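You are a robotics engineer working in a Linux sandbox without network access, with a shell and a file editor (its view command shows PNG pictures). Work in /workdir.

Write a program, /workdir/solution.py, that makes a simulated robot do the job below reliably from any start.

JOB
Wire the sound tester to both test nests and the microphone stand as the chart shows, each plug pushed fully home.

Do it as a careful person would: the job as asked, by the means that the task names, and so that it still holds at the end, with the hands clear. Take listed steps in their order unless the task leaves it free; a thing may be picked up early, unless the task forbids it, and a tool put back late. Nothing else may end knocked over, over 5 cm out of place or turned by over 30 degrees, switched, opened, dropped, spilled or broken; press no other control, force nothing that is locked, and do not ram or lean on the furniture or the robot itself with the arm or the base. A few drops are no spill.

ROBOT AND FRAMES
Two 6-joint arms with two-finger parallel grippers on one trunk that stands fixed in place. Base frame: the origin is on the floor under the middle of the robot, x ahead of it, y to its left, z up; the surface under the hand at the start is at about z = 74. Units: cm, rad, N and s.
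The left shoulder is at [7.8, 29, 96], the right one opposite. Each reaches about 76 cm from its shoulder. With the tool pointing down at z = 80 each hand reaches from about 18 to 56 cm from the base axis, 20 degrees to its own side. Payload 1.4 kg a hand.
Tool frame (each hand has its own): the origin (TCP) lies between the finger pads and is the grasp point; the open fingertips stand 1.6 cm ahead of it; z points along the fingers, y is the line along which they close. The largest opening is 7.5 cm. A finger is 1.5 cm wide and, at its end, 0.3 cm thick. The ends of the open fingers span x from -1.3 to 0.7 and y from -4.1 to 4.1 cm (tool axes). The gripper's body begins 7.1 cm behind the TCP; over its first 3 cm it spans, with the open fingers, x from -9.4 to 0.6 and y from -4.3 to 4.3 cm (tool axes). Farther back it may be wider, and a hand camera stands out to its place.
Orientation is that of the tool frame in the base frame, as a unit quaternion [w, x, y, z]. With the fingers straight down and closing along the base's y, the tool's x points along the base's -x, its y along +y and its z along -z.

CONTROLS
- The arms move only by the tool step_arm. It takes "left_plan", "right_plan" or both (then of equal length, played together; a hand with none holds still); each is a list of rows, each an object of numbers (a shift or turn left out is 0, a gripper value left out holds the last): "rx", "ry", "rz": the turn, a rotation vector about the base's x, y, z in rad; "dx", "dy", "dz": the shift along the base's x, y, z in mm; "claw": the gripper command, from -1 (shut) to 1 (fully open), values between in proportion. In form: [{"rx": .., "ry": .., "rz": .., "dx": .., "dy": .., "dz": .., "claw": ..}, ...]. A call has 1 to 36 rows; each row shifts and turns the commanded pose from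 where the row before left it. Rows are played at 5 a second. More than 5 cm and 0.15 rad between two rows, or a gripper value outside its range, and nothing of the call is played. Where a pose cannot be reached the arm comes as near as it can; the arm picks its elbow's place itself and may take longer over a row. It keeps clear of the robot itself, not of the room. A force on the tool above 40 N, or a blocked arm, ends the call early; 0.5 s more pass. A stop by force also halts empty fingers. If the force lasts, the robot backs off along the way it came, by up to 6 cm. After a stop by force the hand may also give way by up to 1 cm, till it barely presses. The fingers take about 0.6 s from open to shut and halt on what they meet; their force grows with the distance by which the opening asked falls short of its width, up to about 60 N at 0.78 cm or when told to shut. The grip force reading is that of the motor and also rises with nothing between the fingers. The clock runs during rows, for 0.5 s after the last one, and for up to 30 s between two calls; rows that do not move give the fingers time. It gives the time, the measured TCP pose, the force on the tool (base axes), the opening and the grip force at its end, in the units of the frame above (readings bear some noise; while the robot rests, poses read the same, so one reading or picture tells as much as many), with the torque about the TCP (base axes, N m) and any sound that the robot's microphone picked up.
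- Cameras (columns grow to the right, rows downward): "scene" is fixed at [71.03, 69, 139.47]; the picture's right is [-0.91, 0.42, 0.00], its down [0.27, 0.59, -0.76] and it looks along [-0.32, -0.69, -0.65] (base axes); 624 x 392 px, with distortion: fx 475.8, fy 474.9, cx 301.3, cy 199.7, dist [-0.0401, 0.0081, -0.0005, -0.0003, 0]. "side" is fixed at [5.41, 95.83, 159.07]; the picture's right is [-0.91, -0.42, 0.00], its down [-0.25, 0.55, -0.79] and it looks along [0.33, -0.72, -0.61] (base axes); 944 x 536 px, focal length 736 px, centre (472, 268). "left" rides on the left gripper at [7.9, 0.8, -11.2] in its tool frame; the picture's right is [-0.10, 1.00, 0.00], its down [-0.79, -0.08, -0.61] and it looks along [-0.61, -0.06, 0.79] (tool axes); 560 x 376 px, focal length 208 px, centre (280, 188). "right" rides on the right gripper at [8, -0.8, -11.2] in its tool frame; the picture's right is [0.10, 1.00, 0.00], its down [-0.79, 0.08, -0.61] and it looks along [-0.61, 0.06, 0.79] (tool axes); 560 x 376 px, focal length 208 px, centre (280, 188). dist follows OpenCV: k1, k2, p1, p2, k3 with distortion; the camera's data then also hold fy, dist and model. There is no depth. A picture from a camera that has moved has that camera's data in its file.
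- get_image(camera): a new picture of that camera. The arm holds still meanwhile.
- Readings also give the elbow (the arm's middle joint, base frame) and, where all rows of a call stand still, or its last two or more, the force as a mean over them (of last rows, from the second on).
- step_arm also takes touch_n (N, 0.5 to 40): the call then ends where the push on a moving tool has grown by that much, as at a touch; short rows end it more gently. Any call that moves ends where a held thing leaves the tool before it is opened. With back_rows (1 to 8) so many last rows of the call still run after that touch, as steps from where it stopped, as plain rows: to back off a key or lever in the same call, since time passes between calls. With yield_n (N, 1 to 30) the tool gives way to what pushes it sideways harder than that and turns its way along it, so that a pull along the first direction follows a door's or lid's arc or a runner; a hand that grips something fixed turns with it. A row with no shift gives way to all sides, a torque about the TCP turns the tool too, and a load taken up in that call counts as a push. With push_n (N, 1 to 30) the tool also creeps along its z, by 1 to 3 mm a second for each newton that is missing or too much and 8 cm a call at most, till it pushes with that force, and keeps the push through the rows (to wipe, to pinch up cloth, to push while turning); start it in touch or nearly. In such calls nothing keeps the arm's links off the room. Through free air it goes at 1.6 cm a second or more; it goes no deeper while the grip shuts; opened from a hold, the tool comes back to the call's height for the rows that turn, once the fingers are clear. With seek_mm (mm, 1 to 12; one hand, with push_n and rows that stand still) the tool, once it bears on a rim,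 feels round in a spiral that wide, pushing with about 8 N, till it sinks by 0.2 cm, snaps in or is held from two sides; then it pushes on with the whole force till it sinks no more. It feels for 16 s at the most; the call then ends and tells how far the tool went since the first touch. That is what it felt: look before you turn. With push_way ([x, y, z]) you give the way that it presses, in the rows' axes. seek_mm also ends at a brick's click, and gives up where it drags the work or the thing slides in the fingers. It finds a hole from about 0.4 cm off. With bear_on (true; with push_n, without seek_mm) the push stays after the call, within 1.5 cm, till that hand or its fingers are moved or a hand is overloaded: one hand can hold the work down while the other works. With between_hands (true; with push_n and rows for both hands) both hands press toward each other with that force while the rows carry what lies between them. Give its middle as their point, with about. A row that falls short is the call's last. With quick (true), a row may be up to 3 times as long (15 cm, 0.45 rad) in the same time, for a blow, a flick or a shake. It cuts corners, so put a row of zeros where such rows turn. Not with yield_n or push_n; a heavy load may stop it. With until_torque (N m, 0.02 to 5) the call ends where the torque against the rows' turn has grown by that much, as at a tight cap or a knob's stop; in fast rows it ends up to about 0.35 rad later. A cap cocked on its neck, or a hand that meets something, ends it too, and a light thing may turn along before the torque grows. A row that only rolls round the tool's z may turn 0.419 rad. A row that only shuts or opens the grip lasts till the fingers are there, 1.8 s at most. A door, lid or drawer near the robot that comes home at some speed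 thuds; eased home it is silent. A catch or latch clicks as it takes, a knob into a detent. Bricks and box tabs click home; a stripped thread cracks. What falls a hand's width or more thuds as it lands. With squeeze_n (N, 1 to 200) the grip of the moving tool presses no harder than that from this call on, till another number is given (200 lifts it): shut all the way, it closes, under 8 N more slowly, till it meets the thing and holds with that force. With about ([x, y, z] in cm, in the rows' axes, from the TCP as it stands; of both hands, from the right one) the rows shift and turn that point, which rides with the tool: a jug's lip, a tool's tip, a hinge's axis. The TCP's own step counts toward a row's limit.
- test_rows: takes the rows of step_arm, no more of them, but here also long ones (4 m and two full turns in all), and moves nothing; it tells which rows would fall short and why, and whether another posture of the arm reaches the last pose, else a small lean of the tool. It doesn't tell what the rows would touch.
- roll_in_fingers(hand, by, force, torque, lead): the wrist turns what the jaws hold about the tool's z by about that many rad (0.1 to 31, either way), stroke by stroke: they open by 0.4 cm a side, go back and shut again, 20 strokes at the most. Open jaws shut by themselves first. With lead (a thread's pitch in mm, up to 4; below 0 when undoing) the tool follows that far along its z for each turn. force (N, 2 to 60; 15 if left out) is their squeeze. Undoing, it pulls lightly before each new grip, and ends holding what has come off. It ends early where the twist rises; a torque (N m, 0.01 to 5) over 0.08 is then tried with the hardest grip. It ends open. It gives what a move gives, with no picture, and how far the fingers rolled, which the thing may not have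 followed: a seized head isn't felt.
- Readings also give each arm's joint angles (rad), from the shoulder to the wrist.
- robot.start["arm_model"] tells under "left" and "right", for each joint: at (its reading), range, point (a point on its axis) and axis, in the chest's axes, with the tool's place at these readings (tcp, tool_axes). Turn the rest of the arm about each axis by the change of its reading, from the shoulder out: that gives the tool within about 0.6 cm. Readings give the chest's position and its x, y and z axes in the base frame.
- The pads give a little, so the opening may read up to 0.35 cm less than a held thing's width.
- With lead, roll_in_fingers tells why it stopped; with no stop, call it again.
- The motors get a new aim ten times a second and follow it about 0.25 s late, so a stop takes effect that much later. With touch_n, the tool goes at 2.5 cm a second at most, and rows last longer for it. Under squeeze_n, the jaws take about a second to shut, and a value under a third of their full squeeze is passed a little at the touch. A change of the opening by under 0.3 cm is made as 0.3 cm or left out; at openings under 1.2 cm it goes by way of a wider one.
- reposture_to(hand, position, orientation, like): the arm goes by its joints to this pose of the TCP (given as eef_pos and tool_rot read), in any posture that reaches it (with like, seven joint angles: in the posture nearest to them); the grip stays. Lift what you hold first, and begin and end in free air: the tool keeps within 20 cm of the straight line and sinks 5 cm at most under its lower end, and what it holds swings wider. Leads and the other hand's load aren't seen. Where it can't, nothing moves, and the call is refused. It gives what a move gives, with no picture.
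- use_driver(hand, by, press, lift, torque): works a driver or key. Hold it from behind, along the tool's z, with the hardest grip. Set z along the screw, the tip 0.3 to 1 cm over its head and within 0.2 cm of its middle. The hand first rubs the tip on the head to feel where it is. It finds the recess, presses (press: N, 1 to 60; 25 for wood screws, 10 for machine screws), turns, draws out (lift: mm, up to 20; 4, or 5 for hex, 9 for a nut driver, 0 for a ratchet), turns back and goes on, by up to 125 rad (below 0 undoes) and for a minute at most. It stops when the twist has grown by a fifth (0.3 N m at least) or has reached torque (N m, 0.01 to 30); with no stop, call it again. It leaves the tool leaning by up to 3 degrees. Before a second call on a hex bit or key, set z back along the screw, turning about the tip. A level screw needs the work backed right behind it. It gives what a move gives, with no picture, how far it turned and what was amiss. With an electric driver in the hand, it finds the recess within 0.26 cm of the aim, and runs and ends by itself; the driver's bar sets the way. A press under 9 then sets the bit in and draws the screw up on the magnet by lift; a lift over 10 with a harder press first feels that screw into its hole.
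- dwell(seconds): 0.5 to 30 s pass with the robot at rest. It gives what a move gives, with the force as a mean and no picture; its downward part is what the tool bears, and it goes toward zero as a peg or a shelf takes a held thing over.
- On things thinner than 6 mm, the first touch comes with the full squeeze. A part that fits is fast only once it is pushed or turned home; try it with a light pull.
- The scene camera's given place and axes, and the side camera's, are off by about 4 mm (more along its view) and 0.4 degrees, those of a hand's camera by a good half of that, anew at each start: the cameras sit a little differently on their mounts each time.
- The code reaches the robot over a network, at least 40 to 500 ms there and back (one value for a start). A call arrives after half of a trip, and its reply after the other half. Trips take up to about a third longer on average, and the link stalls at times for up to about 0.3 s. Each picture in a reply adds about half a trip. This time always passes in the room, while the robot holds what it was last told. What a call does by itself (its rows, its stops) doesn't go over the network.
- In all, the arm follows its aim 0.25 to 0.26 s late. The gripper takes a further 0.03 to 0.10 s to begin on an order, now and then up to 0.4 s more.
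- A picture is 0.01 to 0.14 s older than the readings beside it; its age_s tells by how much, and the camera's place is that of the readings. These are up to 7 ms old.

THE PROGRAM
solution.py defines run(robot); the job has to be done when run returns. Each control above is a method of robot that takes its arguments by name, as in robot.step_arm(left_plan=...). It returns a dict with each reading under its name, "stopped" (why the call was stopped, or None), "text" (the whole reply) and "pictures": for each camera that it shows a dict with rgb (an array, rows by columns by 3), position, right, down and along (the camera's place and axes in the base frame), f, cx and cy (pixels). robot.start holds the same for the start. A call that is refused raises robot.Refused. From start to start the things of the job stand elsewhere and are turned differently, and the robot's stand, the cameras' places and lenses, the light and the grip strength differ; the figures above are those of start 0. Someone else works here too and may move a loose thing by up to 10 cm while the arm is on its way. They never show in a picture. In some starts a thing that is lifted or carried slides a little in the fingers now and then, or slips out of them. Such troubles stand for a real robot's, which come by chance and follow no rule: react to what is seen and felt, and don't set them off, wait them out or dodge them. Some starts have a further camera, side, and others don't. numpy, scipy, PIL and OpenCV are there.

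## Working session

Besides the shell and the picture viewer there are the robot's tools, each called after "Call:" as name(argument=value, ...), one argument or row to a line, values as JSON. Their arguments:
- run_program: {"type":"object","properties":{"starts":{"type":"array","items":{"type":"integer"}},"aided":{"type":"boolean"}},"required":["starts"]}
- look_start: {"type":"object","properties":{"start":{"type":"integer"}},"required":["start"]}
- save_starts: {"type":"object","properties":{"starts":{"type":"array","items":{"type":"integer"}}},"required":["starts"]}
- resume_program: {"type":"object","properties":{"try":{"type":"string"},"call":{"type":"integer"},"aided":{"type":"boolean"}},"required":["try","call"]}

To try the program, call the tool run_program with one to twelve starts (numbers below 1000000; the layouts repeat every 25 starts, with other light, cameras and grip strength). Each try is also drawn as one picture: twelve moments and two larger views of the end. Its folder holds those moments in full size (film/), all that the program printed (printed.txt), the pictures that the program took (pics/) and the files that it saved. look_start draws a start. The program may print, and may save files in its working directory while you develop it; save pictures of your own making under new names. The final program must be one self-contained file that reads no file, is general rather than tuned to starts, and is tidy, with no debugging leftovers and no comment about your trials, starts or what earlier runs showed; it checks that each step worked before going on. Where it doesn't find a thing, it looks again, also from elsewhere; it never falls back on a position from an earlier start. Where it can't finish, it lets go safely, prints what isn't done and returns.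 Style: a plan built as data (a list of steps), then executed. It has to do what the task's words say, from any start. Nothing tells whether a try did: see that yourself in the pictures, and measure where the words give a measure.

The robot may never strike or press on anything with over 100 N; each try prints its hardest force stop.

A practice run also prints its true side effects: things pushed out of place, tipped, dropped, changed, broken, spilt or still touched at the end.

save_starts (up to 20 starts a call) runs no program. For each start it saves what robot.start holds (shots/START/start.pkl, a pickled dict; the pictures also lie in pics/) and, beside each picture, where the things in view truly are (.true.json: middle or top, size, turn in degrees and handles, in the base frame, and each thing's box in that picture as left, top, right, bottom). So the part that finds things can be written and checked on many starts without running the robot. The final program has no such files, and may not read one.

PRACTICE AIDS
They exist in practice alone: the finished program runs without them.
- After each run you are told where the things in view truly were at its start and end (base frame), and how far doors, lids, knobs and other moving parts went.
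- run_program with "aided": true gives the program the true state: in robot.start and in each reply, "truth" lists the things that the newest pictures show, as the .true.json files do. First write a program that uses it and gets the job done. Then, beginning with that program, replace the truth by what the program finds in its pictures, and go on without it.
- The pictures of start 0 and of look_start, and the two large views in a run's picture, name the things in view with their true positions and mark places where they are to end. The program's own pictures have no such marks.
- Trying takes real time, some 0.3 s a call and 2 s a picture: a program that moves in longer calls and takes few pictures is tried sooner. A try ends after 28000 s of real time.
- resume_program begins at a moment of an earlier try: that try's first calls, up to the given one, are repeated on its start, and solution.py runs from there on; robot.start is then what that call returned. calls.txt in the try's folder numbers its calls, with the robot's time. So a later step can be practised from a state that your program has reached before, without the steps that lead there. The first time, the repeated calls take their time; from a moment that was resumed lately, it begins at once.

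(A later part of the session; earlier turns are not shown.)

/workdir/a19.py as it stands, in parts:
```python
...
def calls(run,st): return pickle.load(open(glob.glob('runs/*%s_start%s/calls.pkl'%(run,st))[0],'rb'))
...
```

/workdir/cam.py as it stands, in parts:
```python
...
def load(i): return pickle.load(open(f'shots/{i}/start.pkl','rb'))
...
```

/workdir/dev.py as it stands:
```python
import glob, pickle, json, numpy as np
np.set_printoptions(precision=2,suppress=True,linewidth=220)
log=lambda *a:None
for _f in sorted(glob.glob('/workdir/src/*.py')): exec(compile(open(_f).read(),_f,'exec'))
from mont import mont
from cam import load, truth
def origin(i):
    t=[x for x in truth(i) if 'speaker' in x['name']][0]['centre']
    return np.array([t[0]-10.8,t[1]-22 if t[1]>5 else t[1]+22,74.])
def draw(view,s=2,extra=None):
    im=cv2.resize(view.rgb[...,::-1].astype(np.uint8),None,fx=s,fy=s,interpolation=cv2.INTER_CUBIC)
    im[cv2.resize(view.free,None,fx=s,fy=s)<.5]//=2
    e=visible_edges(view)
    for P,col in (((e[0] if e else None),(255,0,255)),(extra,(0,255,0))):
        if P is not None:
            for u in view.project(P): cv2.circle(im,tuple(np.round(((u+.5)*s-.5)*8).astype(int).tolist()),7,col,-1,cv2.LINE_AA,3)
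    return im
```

Call:
run_program(
  starts=[100,101,102,103,105,109,111,112,113,116,117,121],
  aided=true,
)

```text
start 100: the program ran to its end; ended at 898 s after 508 calls; force stops 0; side effects: none; picture: runs/019_start100/film.png
truly, at the start (base frame, cm): red lead middle [47.4, 26.9, 74.2]; red plug middle [43.3, 34.8, 74.6], turned -114.0 degrees; red plug middle [41.2, 30.0, 74.6], turned -114.0 degrees; white lead middle [43.8, 11.9, 74.3]; white plug middle [33.8, 14.7, 74.6], turned -97.0 degrees; white plug middle [33.2, 9.6, 74.6], turned -97.0 degrees; white lead middle [42.6, -4.9, 74.3]; white plug middle [34.3, 2.8, 74.6], turned -120.0 degrees; white plug middle [31.7, -1.6, 74.6], turned -120.0 degrees; red lead middle [35.0, -3.7, 74.7]; red plug middle [24.2, -3.9, 74.6], turned -74.0 degrees; red plug middle [25.6, -8.9, 74.6], turned -74.0 degrees; yellow lead middle [39.5, -29.4, 74.3]; yellow plug middle [31.2, -20.4, 74.7], turned -125.0 degrees; yellow plug middle [28.2, -24.6, 74.7], turned -125.0 degrees; test speaker middle [63.8, -16.0, 80.6], turned -90.0 degrees
truly, at the end (base frame, cm): red lead middle [56.1, 19.1, 86.6]; red plug middle [53.0, 25.4, 79.7], turned -89.0 degrees; red plug middle [53.0, 15.0, 80.3], turned -79.0 degrees; white lead middle [53.6, 18.6, 81.7]; white plug middle [53.0, 30.6, 79.5], turned 171.0 degrees; white plug middle [53.0, 10.5, 80.1], turned -122.0 degrees; white lead middle [52.9, -6.7, 82.5]; white plug middle [53.0, 6.0, 80.1], turned -125.0 degrees; white plug middle [53.0, -18.6, 79.5], turned -12.0 degrees; red lead middle [56.1, -5.0, 88.8]; red plug middle [53.0, 1.5, 80.3], turned 175.0 degrees; red plug middle [53.0, -13.4, 79.7], turned -80.0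 degrees; yellow lead middle [57.5, -16.5, 84.5]; yellow plug middle [53.0, -3.0, 79.3], turned -159.0 degrees; yellow plug middle [53.0, -28.2, 78.7], turned -96.0 degrees
All leads are plugged in.

start 101: the program ran to its end; ended at 936 s after 551 calls; force stops 0; side effects: none; picture: runs/019_start101/film.png
truly, at the start (base frame, cm): red lead middle [42.3, 16.6, 74.3]; red plug middle [35.3, 22.1, 74.6], turned -71.0 degrees; red plug middle [37.0, 17.2, 74.6], turned -71.0 degrees; white lead middle [39.3, 2.2, 74.3]; white plug middle [29.3, 5.1, 74.6], turned -95.0 degrees; white plug middle [28.9, -0.1, 74.6], turned -96.0 degrees; white lead middle [34.3, -0.9, 74.6]; white plug middle [23.6, -4.9, 74.6], turned -56.0 degrees; white plug middle [26.5, -9.2, 74.6], turned -56.0 degrees; red lead middle [36.9, -15.5, 74.3]; red plug middle [26.2, -15.1, 74.6], turned -78.0 degrees; red plug middle [27.2, -20.1, 74.6], turned -79.0 degrees; yellow lead middle [40.0, -32.2, 74.3]; yellow plug middle [29.3, -35.5, 74.7], turned -63.0 degrees; yellow plug middle [31.6, -40.1, 74.7], turned -63.0 degrees; test speaker middle [58.8, -26.0, 80.6], turned -90.0 degrees
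truly, at the end (base frame, cm): red lead middle [48.0, 6.1, 83.4]; red plug middle [48.0, 15.4, 79.7], turned -113.0 degrees; red plug middle [48.0, 5.0, 80.3], turned -128.0 degrees; white lead middle [47.0, 8.9, 81.8]; white plug middle [48.0, 20.6, 79.5], turned 178.0 degrees; white plug middle [48.0, 0.5, 80.1], turned -132.0 degrees; white lead middle [48.7, -15.4, 84.8]; white plug middle [48.0, -28.6, 79.5], turned 83.0 degrees; white plug middle [48.0, -4.0, 80.1], turned -51.0 degrees; red lead middle [51.0, -15.4, 89.4]; red plug middle [48.0, -8.5, 80.3], turned -108.0 degrees; red plug middle [48.0, -23.4, 79.7], turned -75.0 degrees; yellow lead middle [50.5, -26.4, 87.8]; yellow plug middle [48.0, -13.0, 79.3], turned -95.0 degrees; yellow plug middle [48.0, -38.2, 78.7], turned -109.0 degrees; test speaker middle [58.8, -26.0, 80.6], turned -90.0 degrees
red lead: the plug isn't where it was
red lead: the plug isn't where it was
red lead: the plug isn't where it was
All leads are plugged in.

start 102: the program ran to its end; ended at 2410 s after 1472 calls; force stops 1, the hardest at 40 N; side effects: none; picture: runs/019_start102/film.png
truly, at the start (base frame, cm): red lead middle [40.2, 43.0, 74.3]; red plug middle [29.1, 41.4, 74.6], turned -68.0 degrees; red plug middle [31.0, 36.6, 74.6], turned -68.0 degrees; white lead middle [36.4, 23.3, 74.3]; white plug middle [25.5, 24.1, 74.6], turned -81.0 degrees; white plug middle [26.3, 19.0, 74.6], turned -81.0 degrees; white lead middle [41.0, 8.3, 74.3]; white plug middle [30.9, 13.5, 74.6], turned -104.0 degrees; white plug middle [29.6, 8.5, 74.6], turned -104.0 degrees; red lead middle [36.0, -3.4, 74.3]; red plug middle [26.5, 1.7, 74.6], turned -104.0 degrees; red plug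 middle [25.3, -3.3, 74.6], turned -104.0 degrees; yellow lead middle [47.6, -12.0, 74.3]; yellow plug middle [41.1, -10.5, 74.7], turned -105.0 degrees; yellow plug middle [39.7, -15.5, 74.7], turned -105.0 degrees; test speaker middle [63.8, 38.0, 80.6], turned -90.0 degrees
truly, at the end (base frame, cm): red lead middle [51.4, 34.4, 81.3]; red plug middle [53.0, 35.4, 79.8], turned -70.0 degrees; red plug middle [53.0, 25.0, 80.4], turned 45.0 degrees; white lead middle [52.6, 30.6, 85.0]; white plug middle [53.1, 40.6, 79.5], turned -121.0 degrees; white plug middle [53.0, 20.5, 80.1], turned 39.0 degrees; white lead middle [53.4, 3.9, 82.9]; white plug middle [53.0, 16.0, 80.1], turned -117.0 degrees; white plug middle [53.0, -8.6, 79.5], turned 2.0 degrees; red lead middle [54.9, 4.3, 89.8]; red plug middle [53.0, 11.5, 80.3], turned -159.0 degrees; red plug middle [53.0, -3.4, 79.7], turned -53.0 degrees; yellow lead middle [53.5, -7.1, 87.0]; yellow plug middle [53.0, 7.0, 79.3], turned -86.0 degrees; yellow plug middle [53.0, -18.2, 78.7], turned -84.0 degrees; test speaker middle [63.8, 38.0, 80.6], turned -90.0 degrees
white lead: the plug won't tilt in the fingers
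white lead: the fingers can't get down to the plug
white lead: the fingers can't get down to the plug
white lead: the fingers can't get down to the plug
white lead: the fingers can't get down to the plug
white lead: the plug won't tilt in the fingers
white lead: the plug won't tilt in the fingers
white lead: the fingers can't get down to the plug
white lead: the fingers can't get down to the plug
white lead: the plug won't tilt in the fingers
stopped in row 10 (left hand): the force on the tool passed its limit at 40 N (the readings are from after the stop); the commanded pose is now the measured one
white lead: the plug won't tilt in the fingers
white lead: the plug won't tilt in the fingers
white lead: the plug won't tilt in the fingers
white lead: the plug won't tilt in the fingers
white lead: the plug won't tilt in the fingers
All leads are plugged in.

start 103: the program ran to its end; ended at 1020 s after 535 calls; force stops 0; side effects: none; picture: runs/019_start103/film.png
truly, at the start (base frame, cm): red lead middle [48.3, 20.1, 75.8]; red plug middle [40.5, 24.8, 74.6], turned -81.0 degrees; red plug middle [41.4, 19.7, 74.6], turned -81.0 degrees; white lead middle [37.1, 10.7, 74.3]; white plug middle [26.1, 11.0, 74.6], turned -78.0 degrees; white plug middle [27.2, 6.0, 74.6], turned -78.0 degrees; white lead middle [42.9, -6.0, 74.3]; white plug middle [34.1, 1.2, 74.6], turned -116.0 degrees; white plug middle [31.8, -3.5, 74.6], turned -116.0 degrees; red lead middle [45.7, -16.7, 74.5]; red plug middle [38.1, -10.7, 74.6], turned -112.0 degrees; red plug middle [36.1, -15.5, 74.6], turned -112.0 degrees; yellow lead middle [44.8, -33.5, 74.3]; yellow plug middle [35.3, -35.0, 74.7], turned -96.0 degrees; yellow plug middle [34.7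, -40.1, 74.7], turned -96.0 degrees; test speaker middle [63.8, -21.0, 80.6], turned -90.0 degrees
truly, at the end (base frame, cm): red lead middle [52.7, 11.5, 82.7]; red plug middle [53.0, 20.4, 79.7], turned -90.0 degrees; red plug middle [53.0, 10.0, 80.3], turned -103.0 degrees; white lead middle [53.7, 13.3, 84.5]; white plug middle [53.0, 5.5, 80.1], turned -127.0 degrees; white plug middle [53.0, 25.6, 79.5], turned 40.0 degrees; white lead middle [54.8, -11.6, 84.9]; white plug middle [53.0, 1.0, 80.1], turned -131.0 degrees; white plug middle [53.0, -23.6, 79.5], turned -37.0 degrees; red lead middle [52.3, -11.4, 80.9]; red plug middle [52.9, -3.5, 80.3], turned -102.0 degrees; red plug middle [53.0, -18.4, 79.7], turned -86.0 degrees; yellow lead middle [55.6, -21.6, 85.3]; yellow plug middle [53.0, -8.0, 79.3], turned -37.0 degrees; yellow plug middle [53.0, -33.2, 78.7], turned -101.0 degrees
All leads are plugged in.

start 105: the program ran to its end; ended at 831 s after 512 calls; force stops 1, the hardest at 40 N; side effects: none; picture: runs/019_start105/film.png
truly, at the start (base frame, cm): red lead middle [41.0, 15.6, 74.3]; red plug middle [30.8, 20.2, 74.6], turned -101.0 degrees; red plug middle [29.8, 15.1, 74.6], turned -101.0 degrees; white lead middle [47.2, 3.9, 75.5]; white plug middle [40.6, 2.4, 74.6], turned -83.0 degrees; white plug middle [41.2, -2.7, 74.6], turned -83.0 degrees; white lead middle [40.0, 2.3, 74.5]; white plug middle [29.8, 7.2, 74.6], turned -104.0 degrees; white plug middle [28.5, 2.2, 74.6], turned -104.0 degrees; red lead middle [37.7, -11.5, 74.3]; red plug middle [27.1, -12.8, 74.6], turned -69.0 degrees; red plug middle [28.9, -17.6, 74.6], turned -69.0 degrees; yellow lead middle [47.0, -24.6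, 74.3]; yellow plug middle [38.4, -21.6, 74.7], turned -88.0 degrees; yellow plug middle [38.6, -26.8, 74.7], turned -88.0 degrees; test speaker middle [63.8, -21.0, 80.6], turned -90.0 degrees
truly, at the end (base frame, cm): red lead middle [56.0, 14.7, 90.1]; red plug middle [53.0, 20.4, 79.7], turned -105.0 degrees; red plug middle [53.1, 10.0, 80.3], turned -66.0 degrees; white lead middle [52.2, -10.2, 83.0]; white plug middle [53.0, 1.0, 80.1], turned -110.0 degrees; white plug middle [53.0, -23.6, 79.5], turned -93.0 degrees; white lead middle [51.8, 14.3, 82.5]; white plug middle [53.0, 25.6, 79.5], turned -87.0 degrees; white plug middle [53.0, 5.5, 80.1], turned -94.0 degrees; red lead middle [55.0, -9.8, 89.6]; red plug middle [53.0, -3.5, 80.3], turned -106.0 degrees; red plug middle [53.0, -18.4, 79.7], turned -86.0 degrees; yellow lead middle [53.9, -20.6, 87.2]; yellow plug middle [53.0, -8.0, 79.3], turned -37.0 degrees; yellow plug middle [53.0, -33.2, 78.7], turned -86.0 degrees
stopped in row 10 (right hand): the force on the tool passed its limit at 40 N (the readings are from after the stop); the commanded pose is now the measured one
All leads are plugged in.

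start 109: the program ran to its end; ended at 1285 s after 650 calls; force stops 0; side effects: none; picture: runs/019_start109/film.png
truly, at the start (base frame, cm): red lead middle [40.1, 19.7, 74.2]; red plug middle [30.5, 23.9, 74.6], turned -86.0 degrees; red plug middle [30.9, 18.7, 74.6], turned -86.0 degrees; white lead middle [40.3, 7.2, 75.5]; white plug middle [30.1, 8.6, 74.6], turned -78.0 degrees; white plug middle [31.5, 3.2, 74.6], turned -78.0 degrees; white lead middle [31.9, 4.4, 74.3]; white plug middle [20.5, 3.7, 74.6], turned -73.0 degrees; white plug middle [22.0, -1.3, 74.6], turned -73.0 degrees; red lead middle [34.5, -12.9, 74.3]; red plug middle [24.4, -9.4, 74.6], turned -95.0 degrees; red plug middle [23.9, -14.5, 74.6], turned -95.0 degrees; yellow lead middle [38.4, -31.5, 74.3]; yellow plug middle [28.6, -29.3, 74.7], turned -114.0 degrees; yellow plug middle [26.5, -34.0, 74.7], turned -114.0 degrees; test speaker middle [58.8, -21.0, 80.6], turned -90.0 degrees
truly, at the end (base frame, cm): red lead middle [48.5, 15.2, 81.4]; red plug middle [48.0, 20.4, 79.8], turned -98.0 degrees; red plug middle [48.0, 10.0, 80.3], turned -83.0 degrees; white lead middle [48.0, 11.1, 83.1]; white plug middle [48.0, 5.5, 80.1], turned -96.0 degrees; white plug middle [48.1, 25.6, 79.5], turned -76.0 degrees; white lead middle [47.6, -9.2, 83.0]; white plug middle [48.0, -23.6, 79.5], turned -162.0 degrees; white plug middle [48.0, 1.1, 80.1], turned -127.0 degrees; red lead middle [48.9, -9.4, 85.6]; red plug middle [48.0, -3.5, 80.3], turned -86.0 degrees; red plug middle [48.0, -18.4, 79.7], turned -66.0 degrees; yellow lead middle [51.2, -21.8, 85.4]; yellow plug middle [48.0, -8.0, 79.3], turned -54.0 degrees; yellow plug middle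 [48.0, -33.2, 78.7], turned -103.0 degrees; test speaker middle [58.8, 23.0, 80.6], turned -90.0 degrees
white lead: the plug isn't where it was
All leads are plugged in.

start 111: the program ran to its end; ended at 1306 s after 633 calls; force stops 0; side effects: none; picture: runs/019_start111/film.png
truly, at the start (base frame, cm): red lead middle [37.7, 18.4, 74.3]; red plug middle [29.4, 25.8, 74.6], turned -118.0 degrees; red plug middle [26.9, 21.2, 74.6], turned -118.0 degrees; white lead middle [43.4, 8.1, 74.3]; white plug middle [33.0, 12.0, 74.6], turned -90.0 degrees; white plug middle [32.9, 6.9, 74.6], turned -90.0 degrees; white lead middle [39.2, -7.9, 74.4]; white plug middle [30.7, 0.6, 74.6], turned -126.0 degrees; white plug middle [29.0, -4.8, 74.6], turned -119.0 degrees; red lead middle [35.9, -15.0, 74.3]; red plug middle [26.0, -11.5, 74.6], turned -97.0 degrees; red plug middle [25.0, -16.4, 74.6], turned -96.0 degrees; yellow lead middle [42.1, -18.2, 74.4]; yellow plug middle [30.2, -21.0, 74.7], turned -64.0 degrees; yellow plug middle [32.5, -25.9, 74.7], turned -63.0 degrees; test speaker middle [63.8, -21.0, 80.6], turned -90.0 degrees
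truly, at the end (base frame, cm): red lead middle [58.8, 14.1, 87.3]; red plug middle [53.0, 20.4, 79.7], turned -110.0 degrees; red plug middle [53.0, 10.0, 80.3], turned -54.0 degrees; white lead middle [53.5, 13.5, 82.5]; white plug middle [53.0, 25.6, 79.5], turned -176.0 degrees; white plug middle [53.0, 5.5, 80.1], turned -126.0 degrees; white lead middle [55.2, -11.2, 88.1]; white plug middle [53.0, 1.0, 80.1], turned -112.0 degrees; white plug middle [53.0, -23.6, 79.5], turned -24.0 degrees; red lead middle [58.0, -10.6, 87.5]; red plug middle [53.0, -3.5, 80.3], turned -106.0 degrees; red plug middle [53.0, -18.4, 79.7], turned -87.0 degrees; yellow lead middle [50.9, -20.1, 87.2]; yellow plug middle [53.0, -33.2, 78.7], turned -32.0 degrees; yellow plug middle [53.0, -8.0, 79.3], turned 15.0 degrees
yellow lead: the plug is held too near its nose
yellow lead: the plug isn't where it was
yellow lead: the plug isn't where it was
yellow lead: the plug isn't where it was
yellow lead: the plug isn't where it was
yellow lead: the plug isn't where it was
All leads are plugged in.

start 112: the program ran to its end; ended at 2541 s after 1403 calls; force stops 1, the hardest at 45 N; side effects: none; picture: runs/019_start112/film.png
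truly, at the start (base frame, cm): red lead middle [46.3, 34.5, 74.2]; red plug middle [39.7, 39.9, 74.6], turned -116.0 degrees; red plug middle [37.5, 35.2, 74.6], turned -116.0 degrees; white lead middle [44.9, 21.0, 74.4]; white plug middle [35.5, 25.2, 74.6], turned -98.0 degrees; white plug middle [34.8, 20.1, 74.6], turned -98.0 degrees; white lead middle [37.9, 19.8, 74.3]; white plug middle [26.6, 20.8, 74.6], turned -82.0 degrees; white plug middle [27.3, 15.6, 74.6], turned -82.0 degrees; red lead middle [37.1, -3.9, 74.4]; red plug middle [29.7, 3.8, 74.6], turned -123.0 degrees; red plug middle [27.0, -0.4, 74.6], turned -120.0 degrees; yellow lead middle [42.1, -11.5, 74.4]; yellow plug middle [30.8, -12.3, 74.7], turned -68.0 degrees; yellow plug middle [30.7, -17.7, 74.7], turned -75.0 degrees; test speaker middle [63.8, 38.0, 80.6], turned -90.0 degrees
truly, at the end (base frame, cm): red lead middle [54.5, 32.4, 87.6]; red plug middle [53.0, 35.4, 79.7], turned -91.0 degrees; red plug middle [53.0, 25.0, 80.3], turned -50.0 degrees; white lead middle [53.0, 26.6, 84.0]; white plug middle [53.0, 40.5, 79.5], turned 166.0 degrees; white plug middle [53.0, 20.5, 80.1], turned -131.0 degrees; white lead middle [52.4, 4.8, 82.5]; white plug middle [53.0, 16.0, 80.2], turned -92.0 degrees; white plug middle [53.0, -8.6, 79.5], turned 82.0 degrees; red lead middle [49.3, 4.1, 82.2]; red plug middle [53.0, 11.5, 80.4], turned -67.0 degrees; red plug middle [53.0, -3.3, 79.8], turned 127.0 degrees; yellow lead middle [50.3, -4.3, 81.0]; yellow plug middle [53.0, -18.2, 78.7], turned -65.0 degrees; yellow plug middle [53.0, 7.0, 79.3], turned 6.0 degrees; test speaker middle [63.8, 38.0, 80.6], turned -90.0 degrees
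red lead: the plug won't tilt in the fingers
red lead: the plug won't tilt in the fingers
red lead: the plug won't tilt in the fingers
red lead: the fingers can't get down to the plug
red lead: the plug isn't where it was
red lead: the plug isn't where it was
red lead: the fingers can't get down to the plug
red lead: the plug isn't where it was
red lead: stopped in row 16 (left hand): the force on the tool passed its limit at 45 N (the readings are from after the stop); the commanded pose is now the measured one
red lead: the plug won't tilt in the fingers
red lead: the plug won't tilt in the fingers
red lead: the plug won't tilt in the fingers
red lead: the plug won't tilt in the fingers
red lead: the plug won't tilt in the fingers
All leads are plugged in.

start 113: the program ran to its end; ended at 1573 s after 903 calls; force stops 0; side effects: none; picture: runs/019_start113/film.png
truly, at the start (base frame, cm): red lead middle [40.3, 31.6, 74.3]; red plug middle [33.3, 40.4, 74.6], turned -100.0 degrees; red plug middle [32.3, 35.4, 74.6], turned -100.0 degrees; white lead middle [36.9, 14.7, 74.3]; white plug middle [26.3, 18.6, 74.6], turned -97.0 degrees; white plug middle [26.3, 13.5, 74.6], turned -98.0 degrees; white lead middle [33.2, 8.2, 74.4]; white plug middle [21.8, 7.1, 74.6], turned -72.0 degrees; white plug middle [23.5, 2.2, 74.6], turned -71.0 degrees; red lead middle [33.5, -13.6, 74.3]; red plug middle [24.7, -7.5, 74.6], turned -111.0 degrees; red plug middle [22.8, -12.3, 74.6], turned -111.0 degrees; yellow lead middle [39.6, -25.1, 74.3]; yellow plug middle [28.7, -22.2, 74.7], turned -92.0 degrees; yellow plug middle [28.5, -27.4, 74.7], turned -92.0 degrees; test speaker middle [58.8, -11.0, 80.6], turned -90.0 degrees
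truly, at the end (base frame, cm): red lead middle [49.8, 22.9, 82.8]; red plug middle [48.0, 30.4, 79.7], turned -82.0 degrees; red plug middle [48.0, 20.1, 80.3], turned 177.0 degrees; white lead middle [46.7, 25.1, 83.4]; white plug middle [48.0, 15.5, 80.1], turned 118.0 degrees; white plug middle [48.0, 35.6, 79.5], turned 124.0 degrees; white lead middle [45.4, -0.6, 82.9]; white plug middle [48.0, -13.6, 79.5], turned -5.0 degrees; white plug middle [48.0, 11.0, 80.1], turned -126.0 degrees; red lead middle [48.9, -2.5, 82.5]; red plug middle [48.0, 6.5, 80.3], turned 72.0 degrees; red plug middle [48.0, -8.4, 79.7], turned -53.0 degrees; yellow lead middle [49.4, -11.7, 81.4]; yellow plug middle [48.0, 2.0, 79.3], turned -82.0 degrees; yellow plug middle [48.0, -23.2, 78.7], turned -88.0 degrees; test speaker middle [58.8, 33.0, 80.6], turned -90.0 degrees
red lead: the plug won't tilt in the fingers
white lead: the plug won't tilt in the fingers
white lead: the plug won't tilt in the fingers
white lead: the fingers can't get down to the plug
All leads are plugged in.

start 116: the program ran to its end; ended at 1026 s after 583 calls; force stops 8, the hardest at 50 N; side effects: none; picture: runs/019_start116/film.png
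truly, at the start (base frame, cm): red lead middle [43.6, 33.9, 74.2]; red plug middle [32.7, 36.3, 74.6], turned -75.0 degrees; red plug middle [34.1, 31.3, 74.6], turned -75.0 degrees; white lead middle [45.4, 21.7, 74.3]; white plug middle [35.8, 22.7, 74.6], turned -82.0 degrees; white plug middle [36.5, 17.6, 74.6], turned -82.0 degrees; white lead middle [36.6, 10.1, 74.3]; white plug middle [25.5, 12.8, 74.6], turned -91.0 degrees; white plug middle [25.5, 7.7, 74.6], turned -91.0 degrees; red lead middle [39.4, -6.2, 74.3]; red plug middle [31.3, 0.8, 74.6], turned -117.0 degrees; red plug middle [29.0, -3.8, 74.6], turned -117.0 degrees; yellow lead middle [47.3, -12.9, 74.4]; yellow plug middle [40.9, -16.1, 74.7], turned -95.0 degrees; yellow plug middle [40.4, -21.2, 74.7], turned -95.0 degrees; test speaker middle [63.8, 38.0, 80.6], turned -90.0 degrees
truly, at the end (base frame, cm): red lead middle [53.6, 33.1, 82.1]; red plug middle [53.0, 35.4, 79.7], turned -71.0 degrees; red plug middle [53.1, 25.0, 80.4], turned 57.0 degrees; white lead middle [53.1, 27.9, 87.2]; white plug middle [53.0, 40.6, 79.5], turned -104.0 degrees; white plug middle [53.0, 20.5, 80.1], turned -110.0 degrees; white lead middle [54.6, 3.4, 82.0]; white plug middle [53.0, 16.0, 80.1], turned -110.0 degrees; white plug middle [53.0, -8.6, 79.5], turned -3.0 degrees; red lead middle [52.8, 0.9, 83.0]; red plug middle [53.0, 11.5, 80.3], turned 94.0 degrees; red plug middle [53.0, -3.4, 79.7], turned -121.0 degrees; yellow lead middle [50.4, -4.5, 86.0]; yellow plug middle [53.0, 7.0, 79.3], turned -86.0 degrees; yellow plug middle [53.0, -18.2, 78.7], turned -84.0 degrees; test speaker middle [63.8, 38.0, 80.6], turned -90.0 degrees
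red lead: stopped in row 10 (right hand): the force on the tool passed its limit at 44 N (the readings are from after the stop); the commanded pose is now the measured one
right arm: stopped in row 5 (right hand): the force on the tool passed its limit at 45 N (the readings are from after the stop); the commanded pose is now the measured one
red lead: stopped in row 5 (right hand): the force on the tool passed its limit at 47 N (the readings are from after the stop); the commanded pose is now the measured one
red lead: stopped in row 7 (right hand): the force on the tool passed its limit at 50 N (the readings are from after the stop); the commanded pose is now the measured one
red lead: stopped in row 9 (right hand): the force on the tool passed its limit at 48 N (the readings are from after the stop); the commanded pose is now the measured one
red lead: stopped in row 7 (right hand): the force on the tool passed its limit at 50 N (the readings are from after the stop); the commanded pose is now the measured one
red lead: stopped in row 8 (right hand): the force on the tool passed its limit at 48 N (the readings are from after the stop); the commanded pose is now the measured one
red lead: stopped in row 9 (right hand): the force on the tool passed its limit at 40 N (the readings are from after the stop); the commanded pose is now the measured one
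All leads are plugged in.

start 117: the program ran to its end; ended at 1356 s after 806 calls; force stops 0; side effects: none; picture: runs/019_start117/film.png
truly, at the start (base frame, cm): red lead middle [41.8, 19.8, 74.2]; red plug middle [33.2, 22.7, 74.6], turned -69.0 degrees; red plug middle [35.0, 17.9, 74.6], turned -69.0 degrees; white lead middle [41.3, 5.8, 74.3]; white plug middle [34.7, 8.6, 74.6], turned -110.0 degrees; white plug middle [32.9, 3.8, 74.6], turned -110.0 degrees; white lead middle [29.2, 4.3, 74.3]; white plug middle [21.0, 10.4, 74.6], turned -64.0 degrees; white plug middle [23.2, 5.7, 74.6], turned -64.0 degrees; red lead middle [39.7, -14.7, 74.3]; red plug middle [29.5, -13.6, 74.6], turned -79.0 degrees; red plug middle [30.5, -18.7, 74.6], turned -79.0 degrees; yellow lead middle [42.4, -42.4, 74.1]; yellow plug middle [34.4, -33.2, 74.7], turned -128.0 degrees; yellow plug middle [31.3, -37.3, 74.7], turned -128.0 degrees; test speaker middle [58.8, -21.0, 80.6], turned -90.0 degrees
truly, at the end (base frame, cm): red lead middle [44.1, 11.9, 79.5]; red plug middle [48.0, 20.4, 79.8], turned -95.0 degrees; red plug middle [48.1, 10.0, 80.4], turned -122.0 degrees; white lead middle [49.2, -10.5, 87.2]; white plug middle [48.0, 1.0, 80.1], turned -135.0 degrees; white plug middle [48.0, -23.6, 79.5], turned -21.0 degrees; white lead middle [46.0, 13.4, 82.8]; white plug middle [48.0, 25.6, 79.5], turned -121.0 degrees; white plug middle [48.0, 5.5, 80.1], turned -129.0 degrees; red lead middle [51.5, -11.7, 88.4]; red plug middle [48.0, -3.5, 80.3], turned -86.0 degrees; red plug middle [48.0, -18.4, 79.7], turned -84.0 degrees; yellow lead middle [48.3, -21.8, 81.3]; yellow plug middle [48.0, -8.0, 79.3], turned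 -108.0 degrees; yellow plug middle [48.0, -33.2, 78.7], turned -85.0 degrees; test speaker middle [58.8, 23.0, 80.6], turned -90.0 degrees
white lead: the plug doesn't snap in
white lead: the plug doesn't snap in
white lead: the plug doesn't snap in
white lead: the plug isn't where it was
white lead: the plug isn't where it was
All leads are plugged in.

start 121: the program ran to its end; ended at 1022 s after 532 calls; force stops 0; side effects: none; picture: runs/019_start121/film.png
truly, at the start (base frame, cm): red lead middle [37.4, 37.6, 74.3]; red plug middle [26.3, 37.3, 74.6], turned -75.0 degrees; red plug middle [27.6, 32.3, 74.6], turned -75.0 degrees; white lead middle [39.9, 13.2, 74.3]; white plug middle [29.5, 14.7, 74.6], turned -65.0 degrees; white plug middle [31.7, 10.0, 74.6], turned -65.0 degrees; white lead middle [38.8, 0.5, 74.2]; white plug middle [30.3, 4.4, 74.6], turned -121.0 degrees; white plug middle [27.6, 0.0, 74.6], turned -121.0 degrees; red lead middle [32.2, -11.7, 74.3]; red plug middle [21.6, -9.8, 74.6], turned -86.0 degrees; red plug middle [22.0, -15.0, 74.6], turned -86.0 degrees; yellow lead middle [42.5, -22.8, 74.3]; yellow plug middle [36.9, -21.7, 74.7], turned -116.0 degrees; yellow plug middle [34.6, -26.4, 74.7], turned -116.0 degrees; test speaker middle [58.8, 28.0, 80.6], turned -90.0 degrees
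truly, at the end (base frame, cm): red lead middle [47.0, 23.2, 80.6]; red plug middle [48.0, 25.4, 79.7], turned -84.0 degrees; red plug middle [48.1, 15.0, 80.4], turned 25.0 degrees; white lead middle [46.7, 18.0, 83.9]; white plug middle [48.0, 30.6, 79.5], turned -168.0 degrees; white plug middle [48.0, 10.5, 80.1], turned -123.0 degrees; white lead middle [47.0, -3.8, 81.9]; white plug middle [48.0, 6.0, 80.1], turned -120.0 degrees; white plug middle [48.0, -18.6, 79.5], turned -12.0 degrees; red lead middle [47.9, -4.3, 83.6]; red plug middle [48.0, 1.5, 80.3], turned -170.0 degrees; red plug middle [48.0, -13.4, 79.7], turned -77.0 degrees; yellow lead middle [47.8, -16.6, 87.4]; yellow plug middle [48.0, -3.0, 79.3], turned -31.0 degrees; yellow plug middle [48.0, -28.2, 78.7], turned -96.0 degrees; test speaker middle [58.8, 28.0, 80.6], turned -90.0 degrees
All leads are plugged in.
```

```bash
cd /workdir; python3 att.py 019 - | cut -c1-200; cat a26.py; python3 a26.py 019
```

```text
100 N2P r #115 (-28.8,-15.4,15) t91 c0.3 o1.05  
100 clean 10
101 TP1 l0.3 #245 (-12.5,21.2,1) t90  ! isn't where it was
101 TP1 REL l0.6 #257 (-12.5,21.2,1) t90>(-22,20,0)  ! isn't where it was
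101 TP1 REL l0.9 #269 (-12.5,21.2,1) t90>(-22,20,0)  ! isn't where it was
101 TA2 r #331 (-25.5,-1.6,34) t90 c0.2 o1.03  
101 clean 10
102 N2P r #141 (-29.2,-19.0,-14) t89 c0.6 o1.04  
102 N2A r-0.3 #418 (-24.7,-7.8,4) t88 c0.3 o1.07  
102 N2A r #440 (-17.4,-16.5,28) t91 c-0.1 o1.07 b29g0.0 |sh0.13 e16 x-0.19 t3 pk6 F18 OK 
102 N1A l #599 (-22.7,1.9,-4) t76 c-0.1 o1.08 b18g0.6 b18g0.6 b17g0.7 b18g0.7 b18g0.6 b18g0.6  ! won't tilt in the fingers
102 N1A l #664 (-21.5,9.9,-2) t62 c-0.1  ! can't get down to the plug
102 N1A l-0.3 #678 (-21.6,9.9,-2) t62 c-0.0  ! can't get down to the plug
102 N1A l #692 (-21.5,9.9,-2) t62 c-0.1  ! can't get down to the plug
102 N1A l-0.3 #707 (-21.5,9.9,-2) t62 c-0.1  ! can't get down to the plug
102 N1A l #721 (-21.5,9.8,-6) t71 c-0.1 o1.08 b21g0.7 b21g0.6 b22g0.7 b21g0.7 b21g0.7 b21g0.7  ! won't tilt in the fingers
102 N1A l #782 (-21.3,6.6,46) t72 c-0.2 o1.06 b18g0.7 b18g0.6 b18g0.6 b18g0.6 b18g0.6 b18g0.6  ! won't tilt in the fingers
102 N1A l #843 (-18.6,3.8,19) t63 c-0.1  ! can't get down to the plug
102 N1A l-0.3 #858 (-18.6,3.8,20) t64 c-0.0  ! can't get down to the plug
102 unplugTA1  o1.10  TEXT 880 heard: pop
102 TA1 l #892 (-23.7,13.3,-26) t73 c-0.1 o1.06 b29g0.4 b34g0.2 b34g0.2 b34g0.2 b34g0.3 b34g0.2  ! won't tilt in the fingers
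102 TA1 l #953 (-21.3,3.4,99) t90 c-0.0 o1.06 b24g0.0 |sh0.30 e16 x-0.27 t7 pk12 F18 OK STOP 1083  10 (left hand):  40 N 
102 N1A l #1098 (-10.8,8.7,-76) t90 c0.1 o1.07 b19g0.7 b19g0.6 b21g0.7 b22g0.7 b22g0.8 b22g0.7  ! won't tilt in the fingers
102 N1A l-0.3 #1161 (-20.4,9.6,-7) t88 c-0.0 o1.09 b16g0.7 b18g0.7 b19g0.7 b20g0.7 b20g0.7 b20g0.7  ! won't tilt in the fingers
102 N1A l #1224 (-20.9,5.8,8) t88 c-0.1 o1.08 b13g0.7 b15g0.7 b16g0.7 b15g0.7 b15g0.7 b15g0.7  ! won't tilt in the fingers
102 N1A l #1287 (-20.8,1.4,17) t88 c-0.1 o1.07 b12g0.7 b15g0.7 b15g0.7 b15g0.7 b26g0.4 b26g0.3  ! won't tilt in the fingers
102 N1A l-0.3 #1350 (-21.0,8.0,11) t89 c-0.1 o1.07 b14g0.6 b14g0.6 b18g0.7 b21g0.6 b21g0.8 b21g0.7  ! won't tilt in the fingers
102 clean 9
103 clean 10
105 standMIC r #15 (-14.9,-27.9,2) t89 c-0.2 o1.34 b30g-0.0 |sh0.03 e14 x0.09 t1 pk1 F18 OK STOP 57  10 (right hand):  40 N 
105 clean 9
109 TA2 l #316 (-28.8,2.3,17) t90  ! isn't where it was
109 N2A r-0.3 #383 (-24.4,3.7,-2) t80 c0.1 o1.07 b27g0.1 |sh-0.12 e15 x-0.04 t8 pk5 F15 OK 
109 N1A l #520 (-13.5,-5.2,10) t73 c-0.2 o1.07 b24g0.2 b23g0.1 |sh-0.25 e16 x-0.27 t9 pk10 F18 OK 
109 clean 8
111 standMIC r #18 (-23.2,-22.3,25) t86 c-0.2 o1.30 b33g-0.1 |sh0.00 e17 x-0.29 t3 pk0  ! is held too near its nose
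111 standMIC r #58 (-20.9,-33.5,57) t90  ! isn't where it was
111 standMIC r-0.3 #70 (-20.9,-33.4,57) t90  ! isn't where it was
111 standMIC r #93 (-21.2,-29.6,48) t89  ! isn't where it was
111 standMIC r-0.3 #106 (-21.2,-29.6,51) t90  ! isn't where it was
111 standMIC REL r-0.3P #129 (-21.0,-33.3,59) t90>(-20,-38,57) c-0.1 o1.33  
111 standMIC r #147 (-19.8,-37.1,56) t80  ! isn't where it was
111 clean 10
112 TMIC REL r #100 (-22.4,-35.2,16) t87>(-20,-22,14) c-0.1 o1.31  
112 N2P r #189 (-14.1,-12.0,-22) t85 cr0.25 c0.1 o1.07 b8g0.6 b8g0.5 b9g0.6 b9g0.6 b13g0.6 b17g0.5  ! won't tilt in the fingers
112 N2P r #260 (-19.0,-11.8,-11) t81 cr0.21 c-0.2/0.7 o1.08 b11g0.6 b12g0.6 b12g0.9 b12g0.9 b13g0.8 b13g0.8  ! won't tilt in the fingers
112 N2P r #324 (-19.8,-15.8,-4) t80 cr0.29 c-0.2 o1.07 b11g0.7 b11g0.6 b11g0.7 b13g0.6 b15g0.9 b15g0.9  ! won't tilt in the fingers
112 TP2 l #395 (-18.6,-10.6,-20) t70 cr0.30 c-0.1 o1.06 b30g0.3 b30g0.3 b34g0.1 |sh-0.42 e17 x0.22 t2 pk4 F12 OK 
112 N2P l0.3 #493 (-9.3,-6.7,-35) t58 c-0.1  ! can't get down to the plug
112 N2P REL r0.6 #510 (-9.1,-6.9,-36) t58>(-20,-16,14)  ! isn't where it was
112 N2P REL r0.9 #524 (-9.2,-6.9,-36) t59>(-20,-16,14)  ! isn't where it was
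112 N2A REL l #699 (-22.4,-2.1,0) t90>(-18,-16,29) c-0.1 o1.06  
112 N2P REL l0.6 #861 (-9.0,-7.0,-41) t64>(-20,-16,14) c-0.1  ! can't get down to the plug
112 N2P REL r-0.3P #880 (-9.0,-7.0,-40) t66>(-16,-8,-14)  ! isn't where it was
112 N2P REL l0.9 #894 (-9.0,-7.0,-39) t64>(-20,-16,14) c-0.0 o1.06  
112 unplugTP2  o1.09  TEXT 924 heard: pop;STOP 926  16 (left hand):  45 N ;!  16 (left hand):  45 N 
112 N2P l #1000 (-9.6,1.9,-72) t90 c-0.2 o1.06 b22g0.3 b22g0.3 b22g0.3 b22g0.3 b22g0.7 b23g0.6  ! won't tilt in the fingers
112 N2P r-0.3 #1066 (-18.9,-14.9,-10) t90 c-0.1 o1.08 b24g0.5 b25g0.5 b25g0.5 b26g0.5 b25g0.4 b25g0.4  ! won't tilt in the fingers
112 N2P r #1132 (-16.3,-7.6,-41) t91 c-0.2 o1.08 b18g0.3 b19g0.3 b19g0.7 b19g0.6 b18g0.4 b20g0.3  ! won't tilt in the fingers
112 N2P l #1201 (-18.7,-15.1,-16) t90 c-0.1 o1.08 b18g0.3 b18g0.4 b19g0.4 b19g0.4 b19g0.3 b19g0.3  ! won't tilt in the fingers
112 N2P r-0.3 #1268 (-18.5,-11.2,-43) t92 c-0.1 o1.07 b22g0.3 b24g0.3 b23g0.2 b23g0.2 b24g0.3 b24g0.3  ! won't tilt in the fingers
112 N2P REL rP #1338 (-18.8,-14.5,-17) t90>(-17,-8,-14) c-0.2 o1.06  
112 clean 10
113 N1P l #233 (-16.2,29.8,-10) t90 c-0.0 o1.06 b16g0.7 b17g0.6 b26g0.3 b28g0.3 b30g0.2 b36g0.1 |sh0.23 e18 x0.15 t5 pk4 F12 OK 
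113 TP1 l #332 (-15.3,23.8,-7) t90 c-0.1 o1.06 b9g0.6 b10g0.6 b10g0.5 b12g0.5 b19g0.5 b19g0.5  ! won't tilt in the fingers
113 TA2 l #446 (-27.4,-4.3,19) t91 c0.3 o1.06 b19g0.6 b20g0.6 b20g0.6 b21g0.6 b21g0.6 b21g0.6  ! won't tilt in the fingers
113 N1A   
113 N1A   
113 unplugTA1  o1.08  TEXT 703 heard: pop
113 N1A l #726 (-21.2,15.2,2) t87 c-0.1 o1.06 b24g0.3 b23g0.3 b24g0.3 b24g0.2 b24g0.3 b25g0.2  ! won't tilt in the fingers
113 TA1 l #791 (-5.8,3.5,-131) t97 c-0.1  ! can't get down to the plug
113 clean 10
116 TMIC REL r0.3 #70 (-12.5,-32.0,-11) t91>(-17,-14,-29) c-0.0 o1.30  
116 N2P r #141 (-25.4,-19.2,-26) t90 c-0.2 o1.06 b32g0.1  STOP 161  10 (right hand):  44 N ;!  10 (right hand):  44 N ;STOP 164  5 (right hand):  45 N 
116 clean 10
117 N2A r #335 (-13.0,2.9,-29) t78 c-0.2 o1.06 b28g0.0 |sh-0.02 e18 x0.05 t0 pk2 F30  ! doesn't snap in
117 TA1 l #473 (-28.2,8.9,25) t88 c-0.1 o1.04 b30g0.1 |sh0.33 e17 x0.18 t1 pk2 F30  ! doesn't snap in
117 TA1 l #539 (-22.2,17.7,-13) t88 c-0.1 o1.08 b29g0.2 b30g0.2 |sh0.00 e16 x-0.18 t0 pk1 F30  ! doesn't snap in;TEXT 611 the left forearm leant on something;TEXT 613 the left forearm leant on somethi
117 TA1 l0.3 #622 (-9.9,0.2,25) t90  ! isn't where it was
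117 TA1 l0.3 #635 (-8.0,7.4,9) t36  ! isn't where it was
117 TA1 REL l0.6 #654 (-9.9,0.1,24) t91>(-20,8,0) c-0.1 o1.04  
117 N1A REL l0.6 #748 (-8.1,6.6,-27) t91>(-20,8,-14) c-0.1 o1.04  
117 clean 10
121 N2P r #116 (-27.5,-21.1,4) t90 c0.4 o1.07  
121 clean 10
"history of seated plugs"
from dev import *
import sys
from collections import Counter
C=Counter()
for d in sorted(glob.glob('runs/%s_start*'%sys.argv[1])):
    K=pickle.load(open(d+'/keep.pkl','rb'))
    for s,(b,y,c) in SOCKETS.items():
        H=[]
        for k in K:
            if k['o'] is None: continue
            for t in k['truth']:
                if t['name']==c+' plug':
                    e=np.array(t['centre'])-k['o']-socket_place(s)-UP*(4-PIN_LENGTH[c])/2
                    if np.linalg.norm(e)<.45 and k['opening']>2:
                        h=(round(e[2],1)+0,t['tilt'])
                        if not H or H[-1][1]!=h: H.append((k['n'],h))
        if H: C[c,H[-1][1][0]]+=1
        if H and (max(h[1][0] for h in H)>.05 or max(h[1][1] for h in H)>3): print(d[5:],s,' '.join('%d:%.1f/%d'%(n,*h) for n,h in H[:7]))
print(sorted(C.items()))
019_start102 nest 1 POWER 320:0.0/1 1346:0.1/3 1409:0.1/2
019_start102 tester POWER 1 366:0.1/3 660:0.1/1 1157:0.1/2 1409:0.1/1
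019_start109 nest 1 POWER 257:0.0/3 311:0.1/0
019_start112 tester AUDIO 2 694:0.0/1 713:0.0/0 765:0.0/1 856:0.0/0 913:0.0/1 938:0.1/1 995:0.1/2
019_start112 tester POWER 2 488:0.0/1 995:0.1/3 1061:0.1/1 1127:0.1/0
019_start116 tester POWER 1 280:0.1/4 430:0.1/3
019_start117 nest 1 POWER 232:0.0/2 330:0.0/1 535:0.0/2 603:0.1/2 741:0.1/1
019_start117 tester POWER 1 280:0.0/1 330:0.0/2 535:0.0/3 603:0.1/3 741:0.1/4 762:0.1/3
019_start121 tester POWER 1 335:0.1/4
[(('red', np.float64(0.0)), 38), (('red', np.float64(0.1)), 8), (('white', np.float64(0.0)), 38), (('white', np.float64(0.1)), 1), (('yellow', np.float64(0.0)), 23)]
```

```bash
cd /workdir && awk '/roll left.*#539/,/^==/' runs/019_start117/out.txt | cut -c1-170 | tail -22;  awk '/roll right.*#141/,/^== nest 1/' runs/019_start116/out.txt | grep -v TEXT | cut -c1-150 | head -40
```

```text
     peck -0.00 from [0.19 0.02 0.52]
      F 6 q0.71 seen [ 0.16 -0.01 -0.41] #575 sh 0.00 e19 op 1.08 rd [ 0.02 -0.07 -0.55] F [4. 0. 4.] rot [ 0.  -0.4 -0. ] | true-est [-0.14  0.01  0.01] tilt 1
      push 9 [-0.05 -0.03 -1.21] [-2.  0. 10.]
      push 9 [-0.06 -0.01 -1.38] [-3.  0. 13.]
      push 12 [-0.2  -0.08 -1.62] [-8.  0. 18.]
      push 15 [-0.22 -0.08 -1.67] [-8.  1. 19.]
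      push 18 [-0.2  -0.08 -1.73] [-7.  0. 20.]
      push 21 [-0.15 -0.07 -1.84] [-7.  1. 19.]
      push 24 [-0.12 -0.1  -1.95] [-10.   0.  23.]
      push 27 [-0.13 -0.09 -2.16] [-12.   1.  24.]
      push 30 [-0.24 -0.1  -2.62] [-12.   1.  25.]
     snapped False 30
      push -6 [ 0.62  0.02 -1.05] [-4. -0. -7.]
      push -9 [ 0.68  0.19 -0.94] [ -6.  -1. -10.]
      push -12 [ 0.75  0.03 -0.8 ] [ -6.   0. -13.]
      push -15 [ 0.81  0.14 -0.54] [ -7.  -1. -15.]
      push -18 [ 6.99  1.33 11.02] [-3.  1. -3.]
   SETBACK the plug doesn't snap in
     TEXT 611 the left forearm leant on something, up to 5 N
     TEXT 613 the left forearm leant on something, up to 5 N
  survey 6 [0.0, np.float64(0.84), np.float64(0.7), np.float64(0.69), 0.0, np.float64(0.75)] #617 w (-10,0,25)0.9 (-8,9,55)0.6
== tester AUDIO 1 t=1058 crowd [0.   0.04]
   roll right 0.0 False #141 r(-25.4,-19.2,-26)1.01 err [-0.02 -0.08  0.  ] 0 tilt 90 est 90.0
    above #143 r(-25.3,-19.1,-27)1.04 err [ 0.   -0.01  0.  ] 0 tilt 90 est 90.0 crowd 0.01
    contact [-0.05  0.04 -0.19] [1.3, -1.8, 10.2] rise 0.00 open 2.40
    shut 1.06
     before #152 q0.76 r beta 0.3 (0.1) mid [0.08 1.13] ([0.01 0.98]) op 1.06 edge [-1.87  4.06] F [ 5. -3. -2.] gap 0.00
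     pressed #158 q0.74 r beta 31.8 (29.8) mid [0.03 1.08] ([0.01 0.84]) op 1.17 edge [-2.28 -0.17] F [ 4. -3. -8.] gap 0.12
STOP 161 stopped in row 10 (right hand): the force on the tool passed its limit at 44 N (the readings are from after th
   SETBACK stopped in row 10 (right hand): the force on the tool passed its limit at 44 N (the readings are from after the stop); the commanded pose i
STOP 164 stopped in row 5 (right hand): the force on the tool passed its limit at 45 N (the readings are from after the
STOP 168 stopped in row 5 (right hand): the force on the tool passed its limit at 47 N (the readings are from after the
   SETBACK stopped in row 5 (right hand): the force on the tool passed its limit at 47 N (the readings are from after the stop); the commanded pose is
STOP 171 stopped in row 7 (right hand): the force on the tool passed its limit at 50 N (the readings are from after the
   SETBACK stopped in row 7 (right hand): the force on the tool passed its limit at 50 N (the readings are from after the stop); the commanded pose is
STOP 174 stopped in row 9 (right hand): the force on the tool passed its limit at 48 N (the readings are from after the
   SETBACK stopped in row 9 (right hand): the force on the tool passed its limit at 48 N (the readings are from after the stop); the commanded pose is
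STOP 177 stopped in row 7 (right hand): the force on the tool passed its limit at 50 N (the readings are from after the
   SETBACK stopped in row 7 (right hand): the force on the tool passed its limit at 50 N (the readings are from after the stop); the commanded pose is
STOP 180 stopped in row 8 (right hand): the force on the tool passed its limit at 48 N (the readings are from after the
   SETBACK stopped in row 8 (right hand): the force on the tool passed its limit at 48 N (the readings are from after the stop); the commanded pose is
STOP 183 stopped in row 9 (right hand): the force on the tool passed its limit at 40 N (the readings are from after the
   SETBACK stopped in row 9 (right hand): the force on the tool passed its limit at 40 N (the readings are from after the stop); the commanded pose is
  survey 1 [np.float64(0.82)] #187 r (-12,-24,89)0.8 (-22,-12,-30)1.0 | r (-22,20,13)1.0 (-20,15,15)1.0 | w (-29,-8,0)0.9 (-29,-3,0)0.9 | w (-18,1,8)0
== nest 1 POWER t=340 crowd [0.04 0.  ]
```

```bash
cd /workdir && cat > cl.py <<'E'
"cl.py run start from to: calls"
import pickle,numpy as np,sys
np.set_printoptions(precision=2,suppress=True,linewidth=200)
C=pickle.load(open('runs/%s_start%s/calls.pkl'%tuple(sys.argv[1:3]),'rb'))
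for n,k,kw,r in C[int(sys.argv[3])-1:int(sys.argv[4])]:
    if k=='step_arm':
        a='left' if 'left_plan' in kw else 'right'
        rows=kw[a+'_plan']; s=np.array([[x.get(c,0) for c in ('dx','dy','dz')] for x in rows]).sum(0)/10
        print(n,a[0],len(rows),s.round(1),np.round(r[a+'_eef_pos'],1),np.round(r[a+'_force']),np.array(r[a+'_joint angles'])[[0,1,3,4,5,6]],r[a+'_opening'])
    elif k!='get_image': print(n,k)
E
python3 cl.py 019 117 596 618; python3 cl.py 019 116 156 182
```

```text
596 l 4 [0. 0. 0.] [19.6  9.4 76.7] [-1.  1.  1.] [0.74 0.46 2.27 0.52 1.42 0.96] 2.38
597 l 8 [ 1.5 -0.4  7.9] [17.8  9.9 77.2] [ 1. -1. -1.] [0.76 0.46 2.27 0.59 1.4  0.96] 2.38
598 l 4 [0. 0. 0.] [17.5 10.1 77.4] [ 1.  1. -1.] [0.76 0.46 2.27 0.61 1.39 0.96] 2.38
599 l 10 [-6.8  1.4 -1. ] [17.5 10.1 77.4] [ 2. -1.  0.] [0.76 0.46 2.27 0.61 1.39 0.96] 2.38
600 reposture_to
601 reposture_to
602 l 14 [ 7.9  4.  17.4] [17.4 10.2 77.5] [ 1. -0. -0.] [0.76 0.46 2.27 0.62 1.39 0.96] 2.38
604 l 20 [-1.4 24.4  6.9] [17.3 10.2 77.5] [ 1. -0. -1.] [0.76 0.46 2.27 0.62 1.39 0.96] 2.38
605 r 10 [ 6.4 19.2 -3.5] [ 28.9 -19.2  95.2] [-3. -2. -1.] [0.36 0.18 1.76 1.3  1.53 0.33] 2.38
607 l 24 [-0.6  1.2 -0. ] [17.2  7.6 76.4] [10. 11. 24.] [0.86 0.68 2.   0.83 1.42 1.01] 2.26
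608 r 9 [ 4.2 16.7 -4.3] [33.4 -4.7 91.8] [-4. -5. -1.] [0.65 0.66 1.23 1.37 1.52 0.62] 2.36
610 l 26 [-0.2  0.4  0. ] [17.2  7.6 76.3] [ 9. 10. 24.] [0.86 0.69 1.99 0.84 1.43 1.02] 2.26
611 r 6 [-9.7  1.6  1.1] [32.8 -5.  91.6] [8. 0. 2.] [0.67 0.59 1.33 1.3  1.54 0.65] 2.36
613 r 18 [ -1.2 -34.5   5.9] [ 29.3 -38.4  97.8] [-2.  1. -2.] [-0.36  0.12  1.72  1.35  1.52 -0.09] 2.38
614 l 24 [ 9.3 -7.5 -4.6] [17.2  7.6 76.3] [ 9. 10. 23.] [0.86 0.69 1.99 0.84 1.43 1.02] 2.26
616 r 7 [ 7.2  3.  -4.9] [ 36.1 -35.4  93.4] [-3.  1. -1.] [-0.15  0.44  1.51  1.34  1.56 -0.19] 2.38
618 l 20 [  6.1 -18.8  -6.7] [17.2  7.6 76.3] [ 9. 10. 23.] [0.86 0.69 1.99 0.84 1.43 1.02] 2.26
156 r 4 [0. 0. 0.] [47.6 -3.3 79.9] [2. 1. 1.] [0.59 0.86 1.31 0.66 1.78 0.59] 1.14
157 r 15 [ 1.2 -0.1 -3.7] [48.2 -3.6 77.2] [-7. -3.  6.] [0.58 0.94 1.3  0.61 1.78 0.58] 1.17
159 r 4 [0. 0. 0.] [48.2 -3.6 77.2] [-6. -4.  6.] [0.58 0.94 1.3  0.61 1.78 0.58] 1.1
160 r 7 [-2.3  0.4  5.2] [46.8 -3.4 79.6] [ 4.  2. -1.] [0.6  0.86 1.33 0.67 1.78 0.59] 1.1
161 r 11 [ 0.9 -3.4  4.3] [44.6 -6.8 77.2] [13.  8. -9.] [ 0.56  0.59  2.12 -0.3   1.64  0.09] 1.1
162 reposture_to
163 r 8 [0.2 0.2 5.1] [43.1 -7.6 77.7] [ 22.  14. -22.] [ 0.56  0.56  2.09 -0.13  1.64  0.11] 1.1
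164 r 7 [-3.4 -0.7  3.1] [41.9 -8.1 77.2] [14. 11. -6.] [ 0.57  0.56  2.07 -0.04  1.67  0.14] 1.1
165 r 4 [0. 0. 0.] [42.2 -8.  76.7] [ 8.  5. -6.] [ 0.57  0.58  2.06 -0.05  1.67  0.14] 2.4
166 r 9 [0.5 0.3 5.2] [41.5 -8.6 77.9] [ 22.  12. -22.] [0.57 0.55 2.02 0.08 1.67 0.14] 2.4
167 reposture_to
168 r 12 [-7.6  5.1 16.6] [41.  -9.3 78.6] [ 10.   6. -10.] [0.56 0.57 1.9  0.3  1.67 0.15] 2.4
169 reposture_to
170 reposture_to
171 r 12 [-7.4  5.7 16. ] [ 40.1 -10.1  79.7] [ 7.  3. -8.] [0.55 0.6  1.78 0.53 1.67 0.18] 2.4
172 reposture_to
173 reposture_to
174 r 11 [-6.2  6.6 14.9] [37.2 -9.3 81.6] [ 5.  3. -4.] [0.56 0.7  1.54 0.92 1.64 0.46] 2.4
175 reposture_to
176 reposture_to
177 r 9 [-3.7  5.9 14.2] [37.  -8.6 82.5] [ 2. -1. -6.] [0.56 0.73 1.46 1.02 1.61 0.53] 2.4
178 reposture_to
179 reposture_to
180 r 9 [-2.9  4.8 13.1] [36.6 -7.8 82.9] [ 1. -2. -6.] [0.57 0.76 1.4  1.09 1.6  0.65] 2.4
181 reposture_to
182 reposture_to
```

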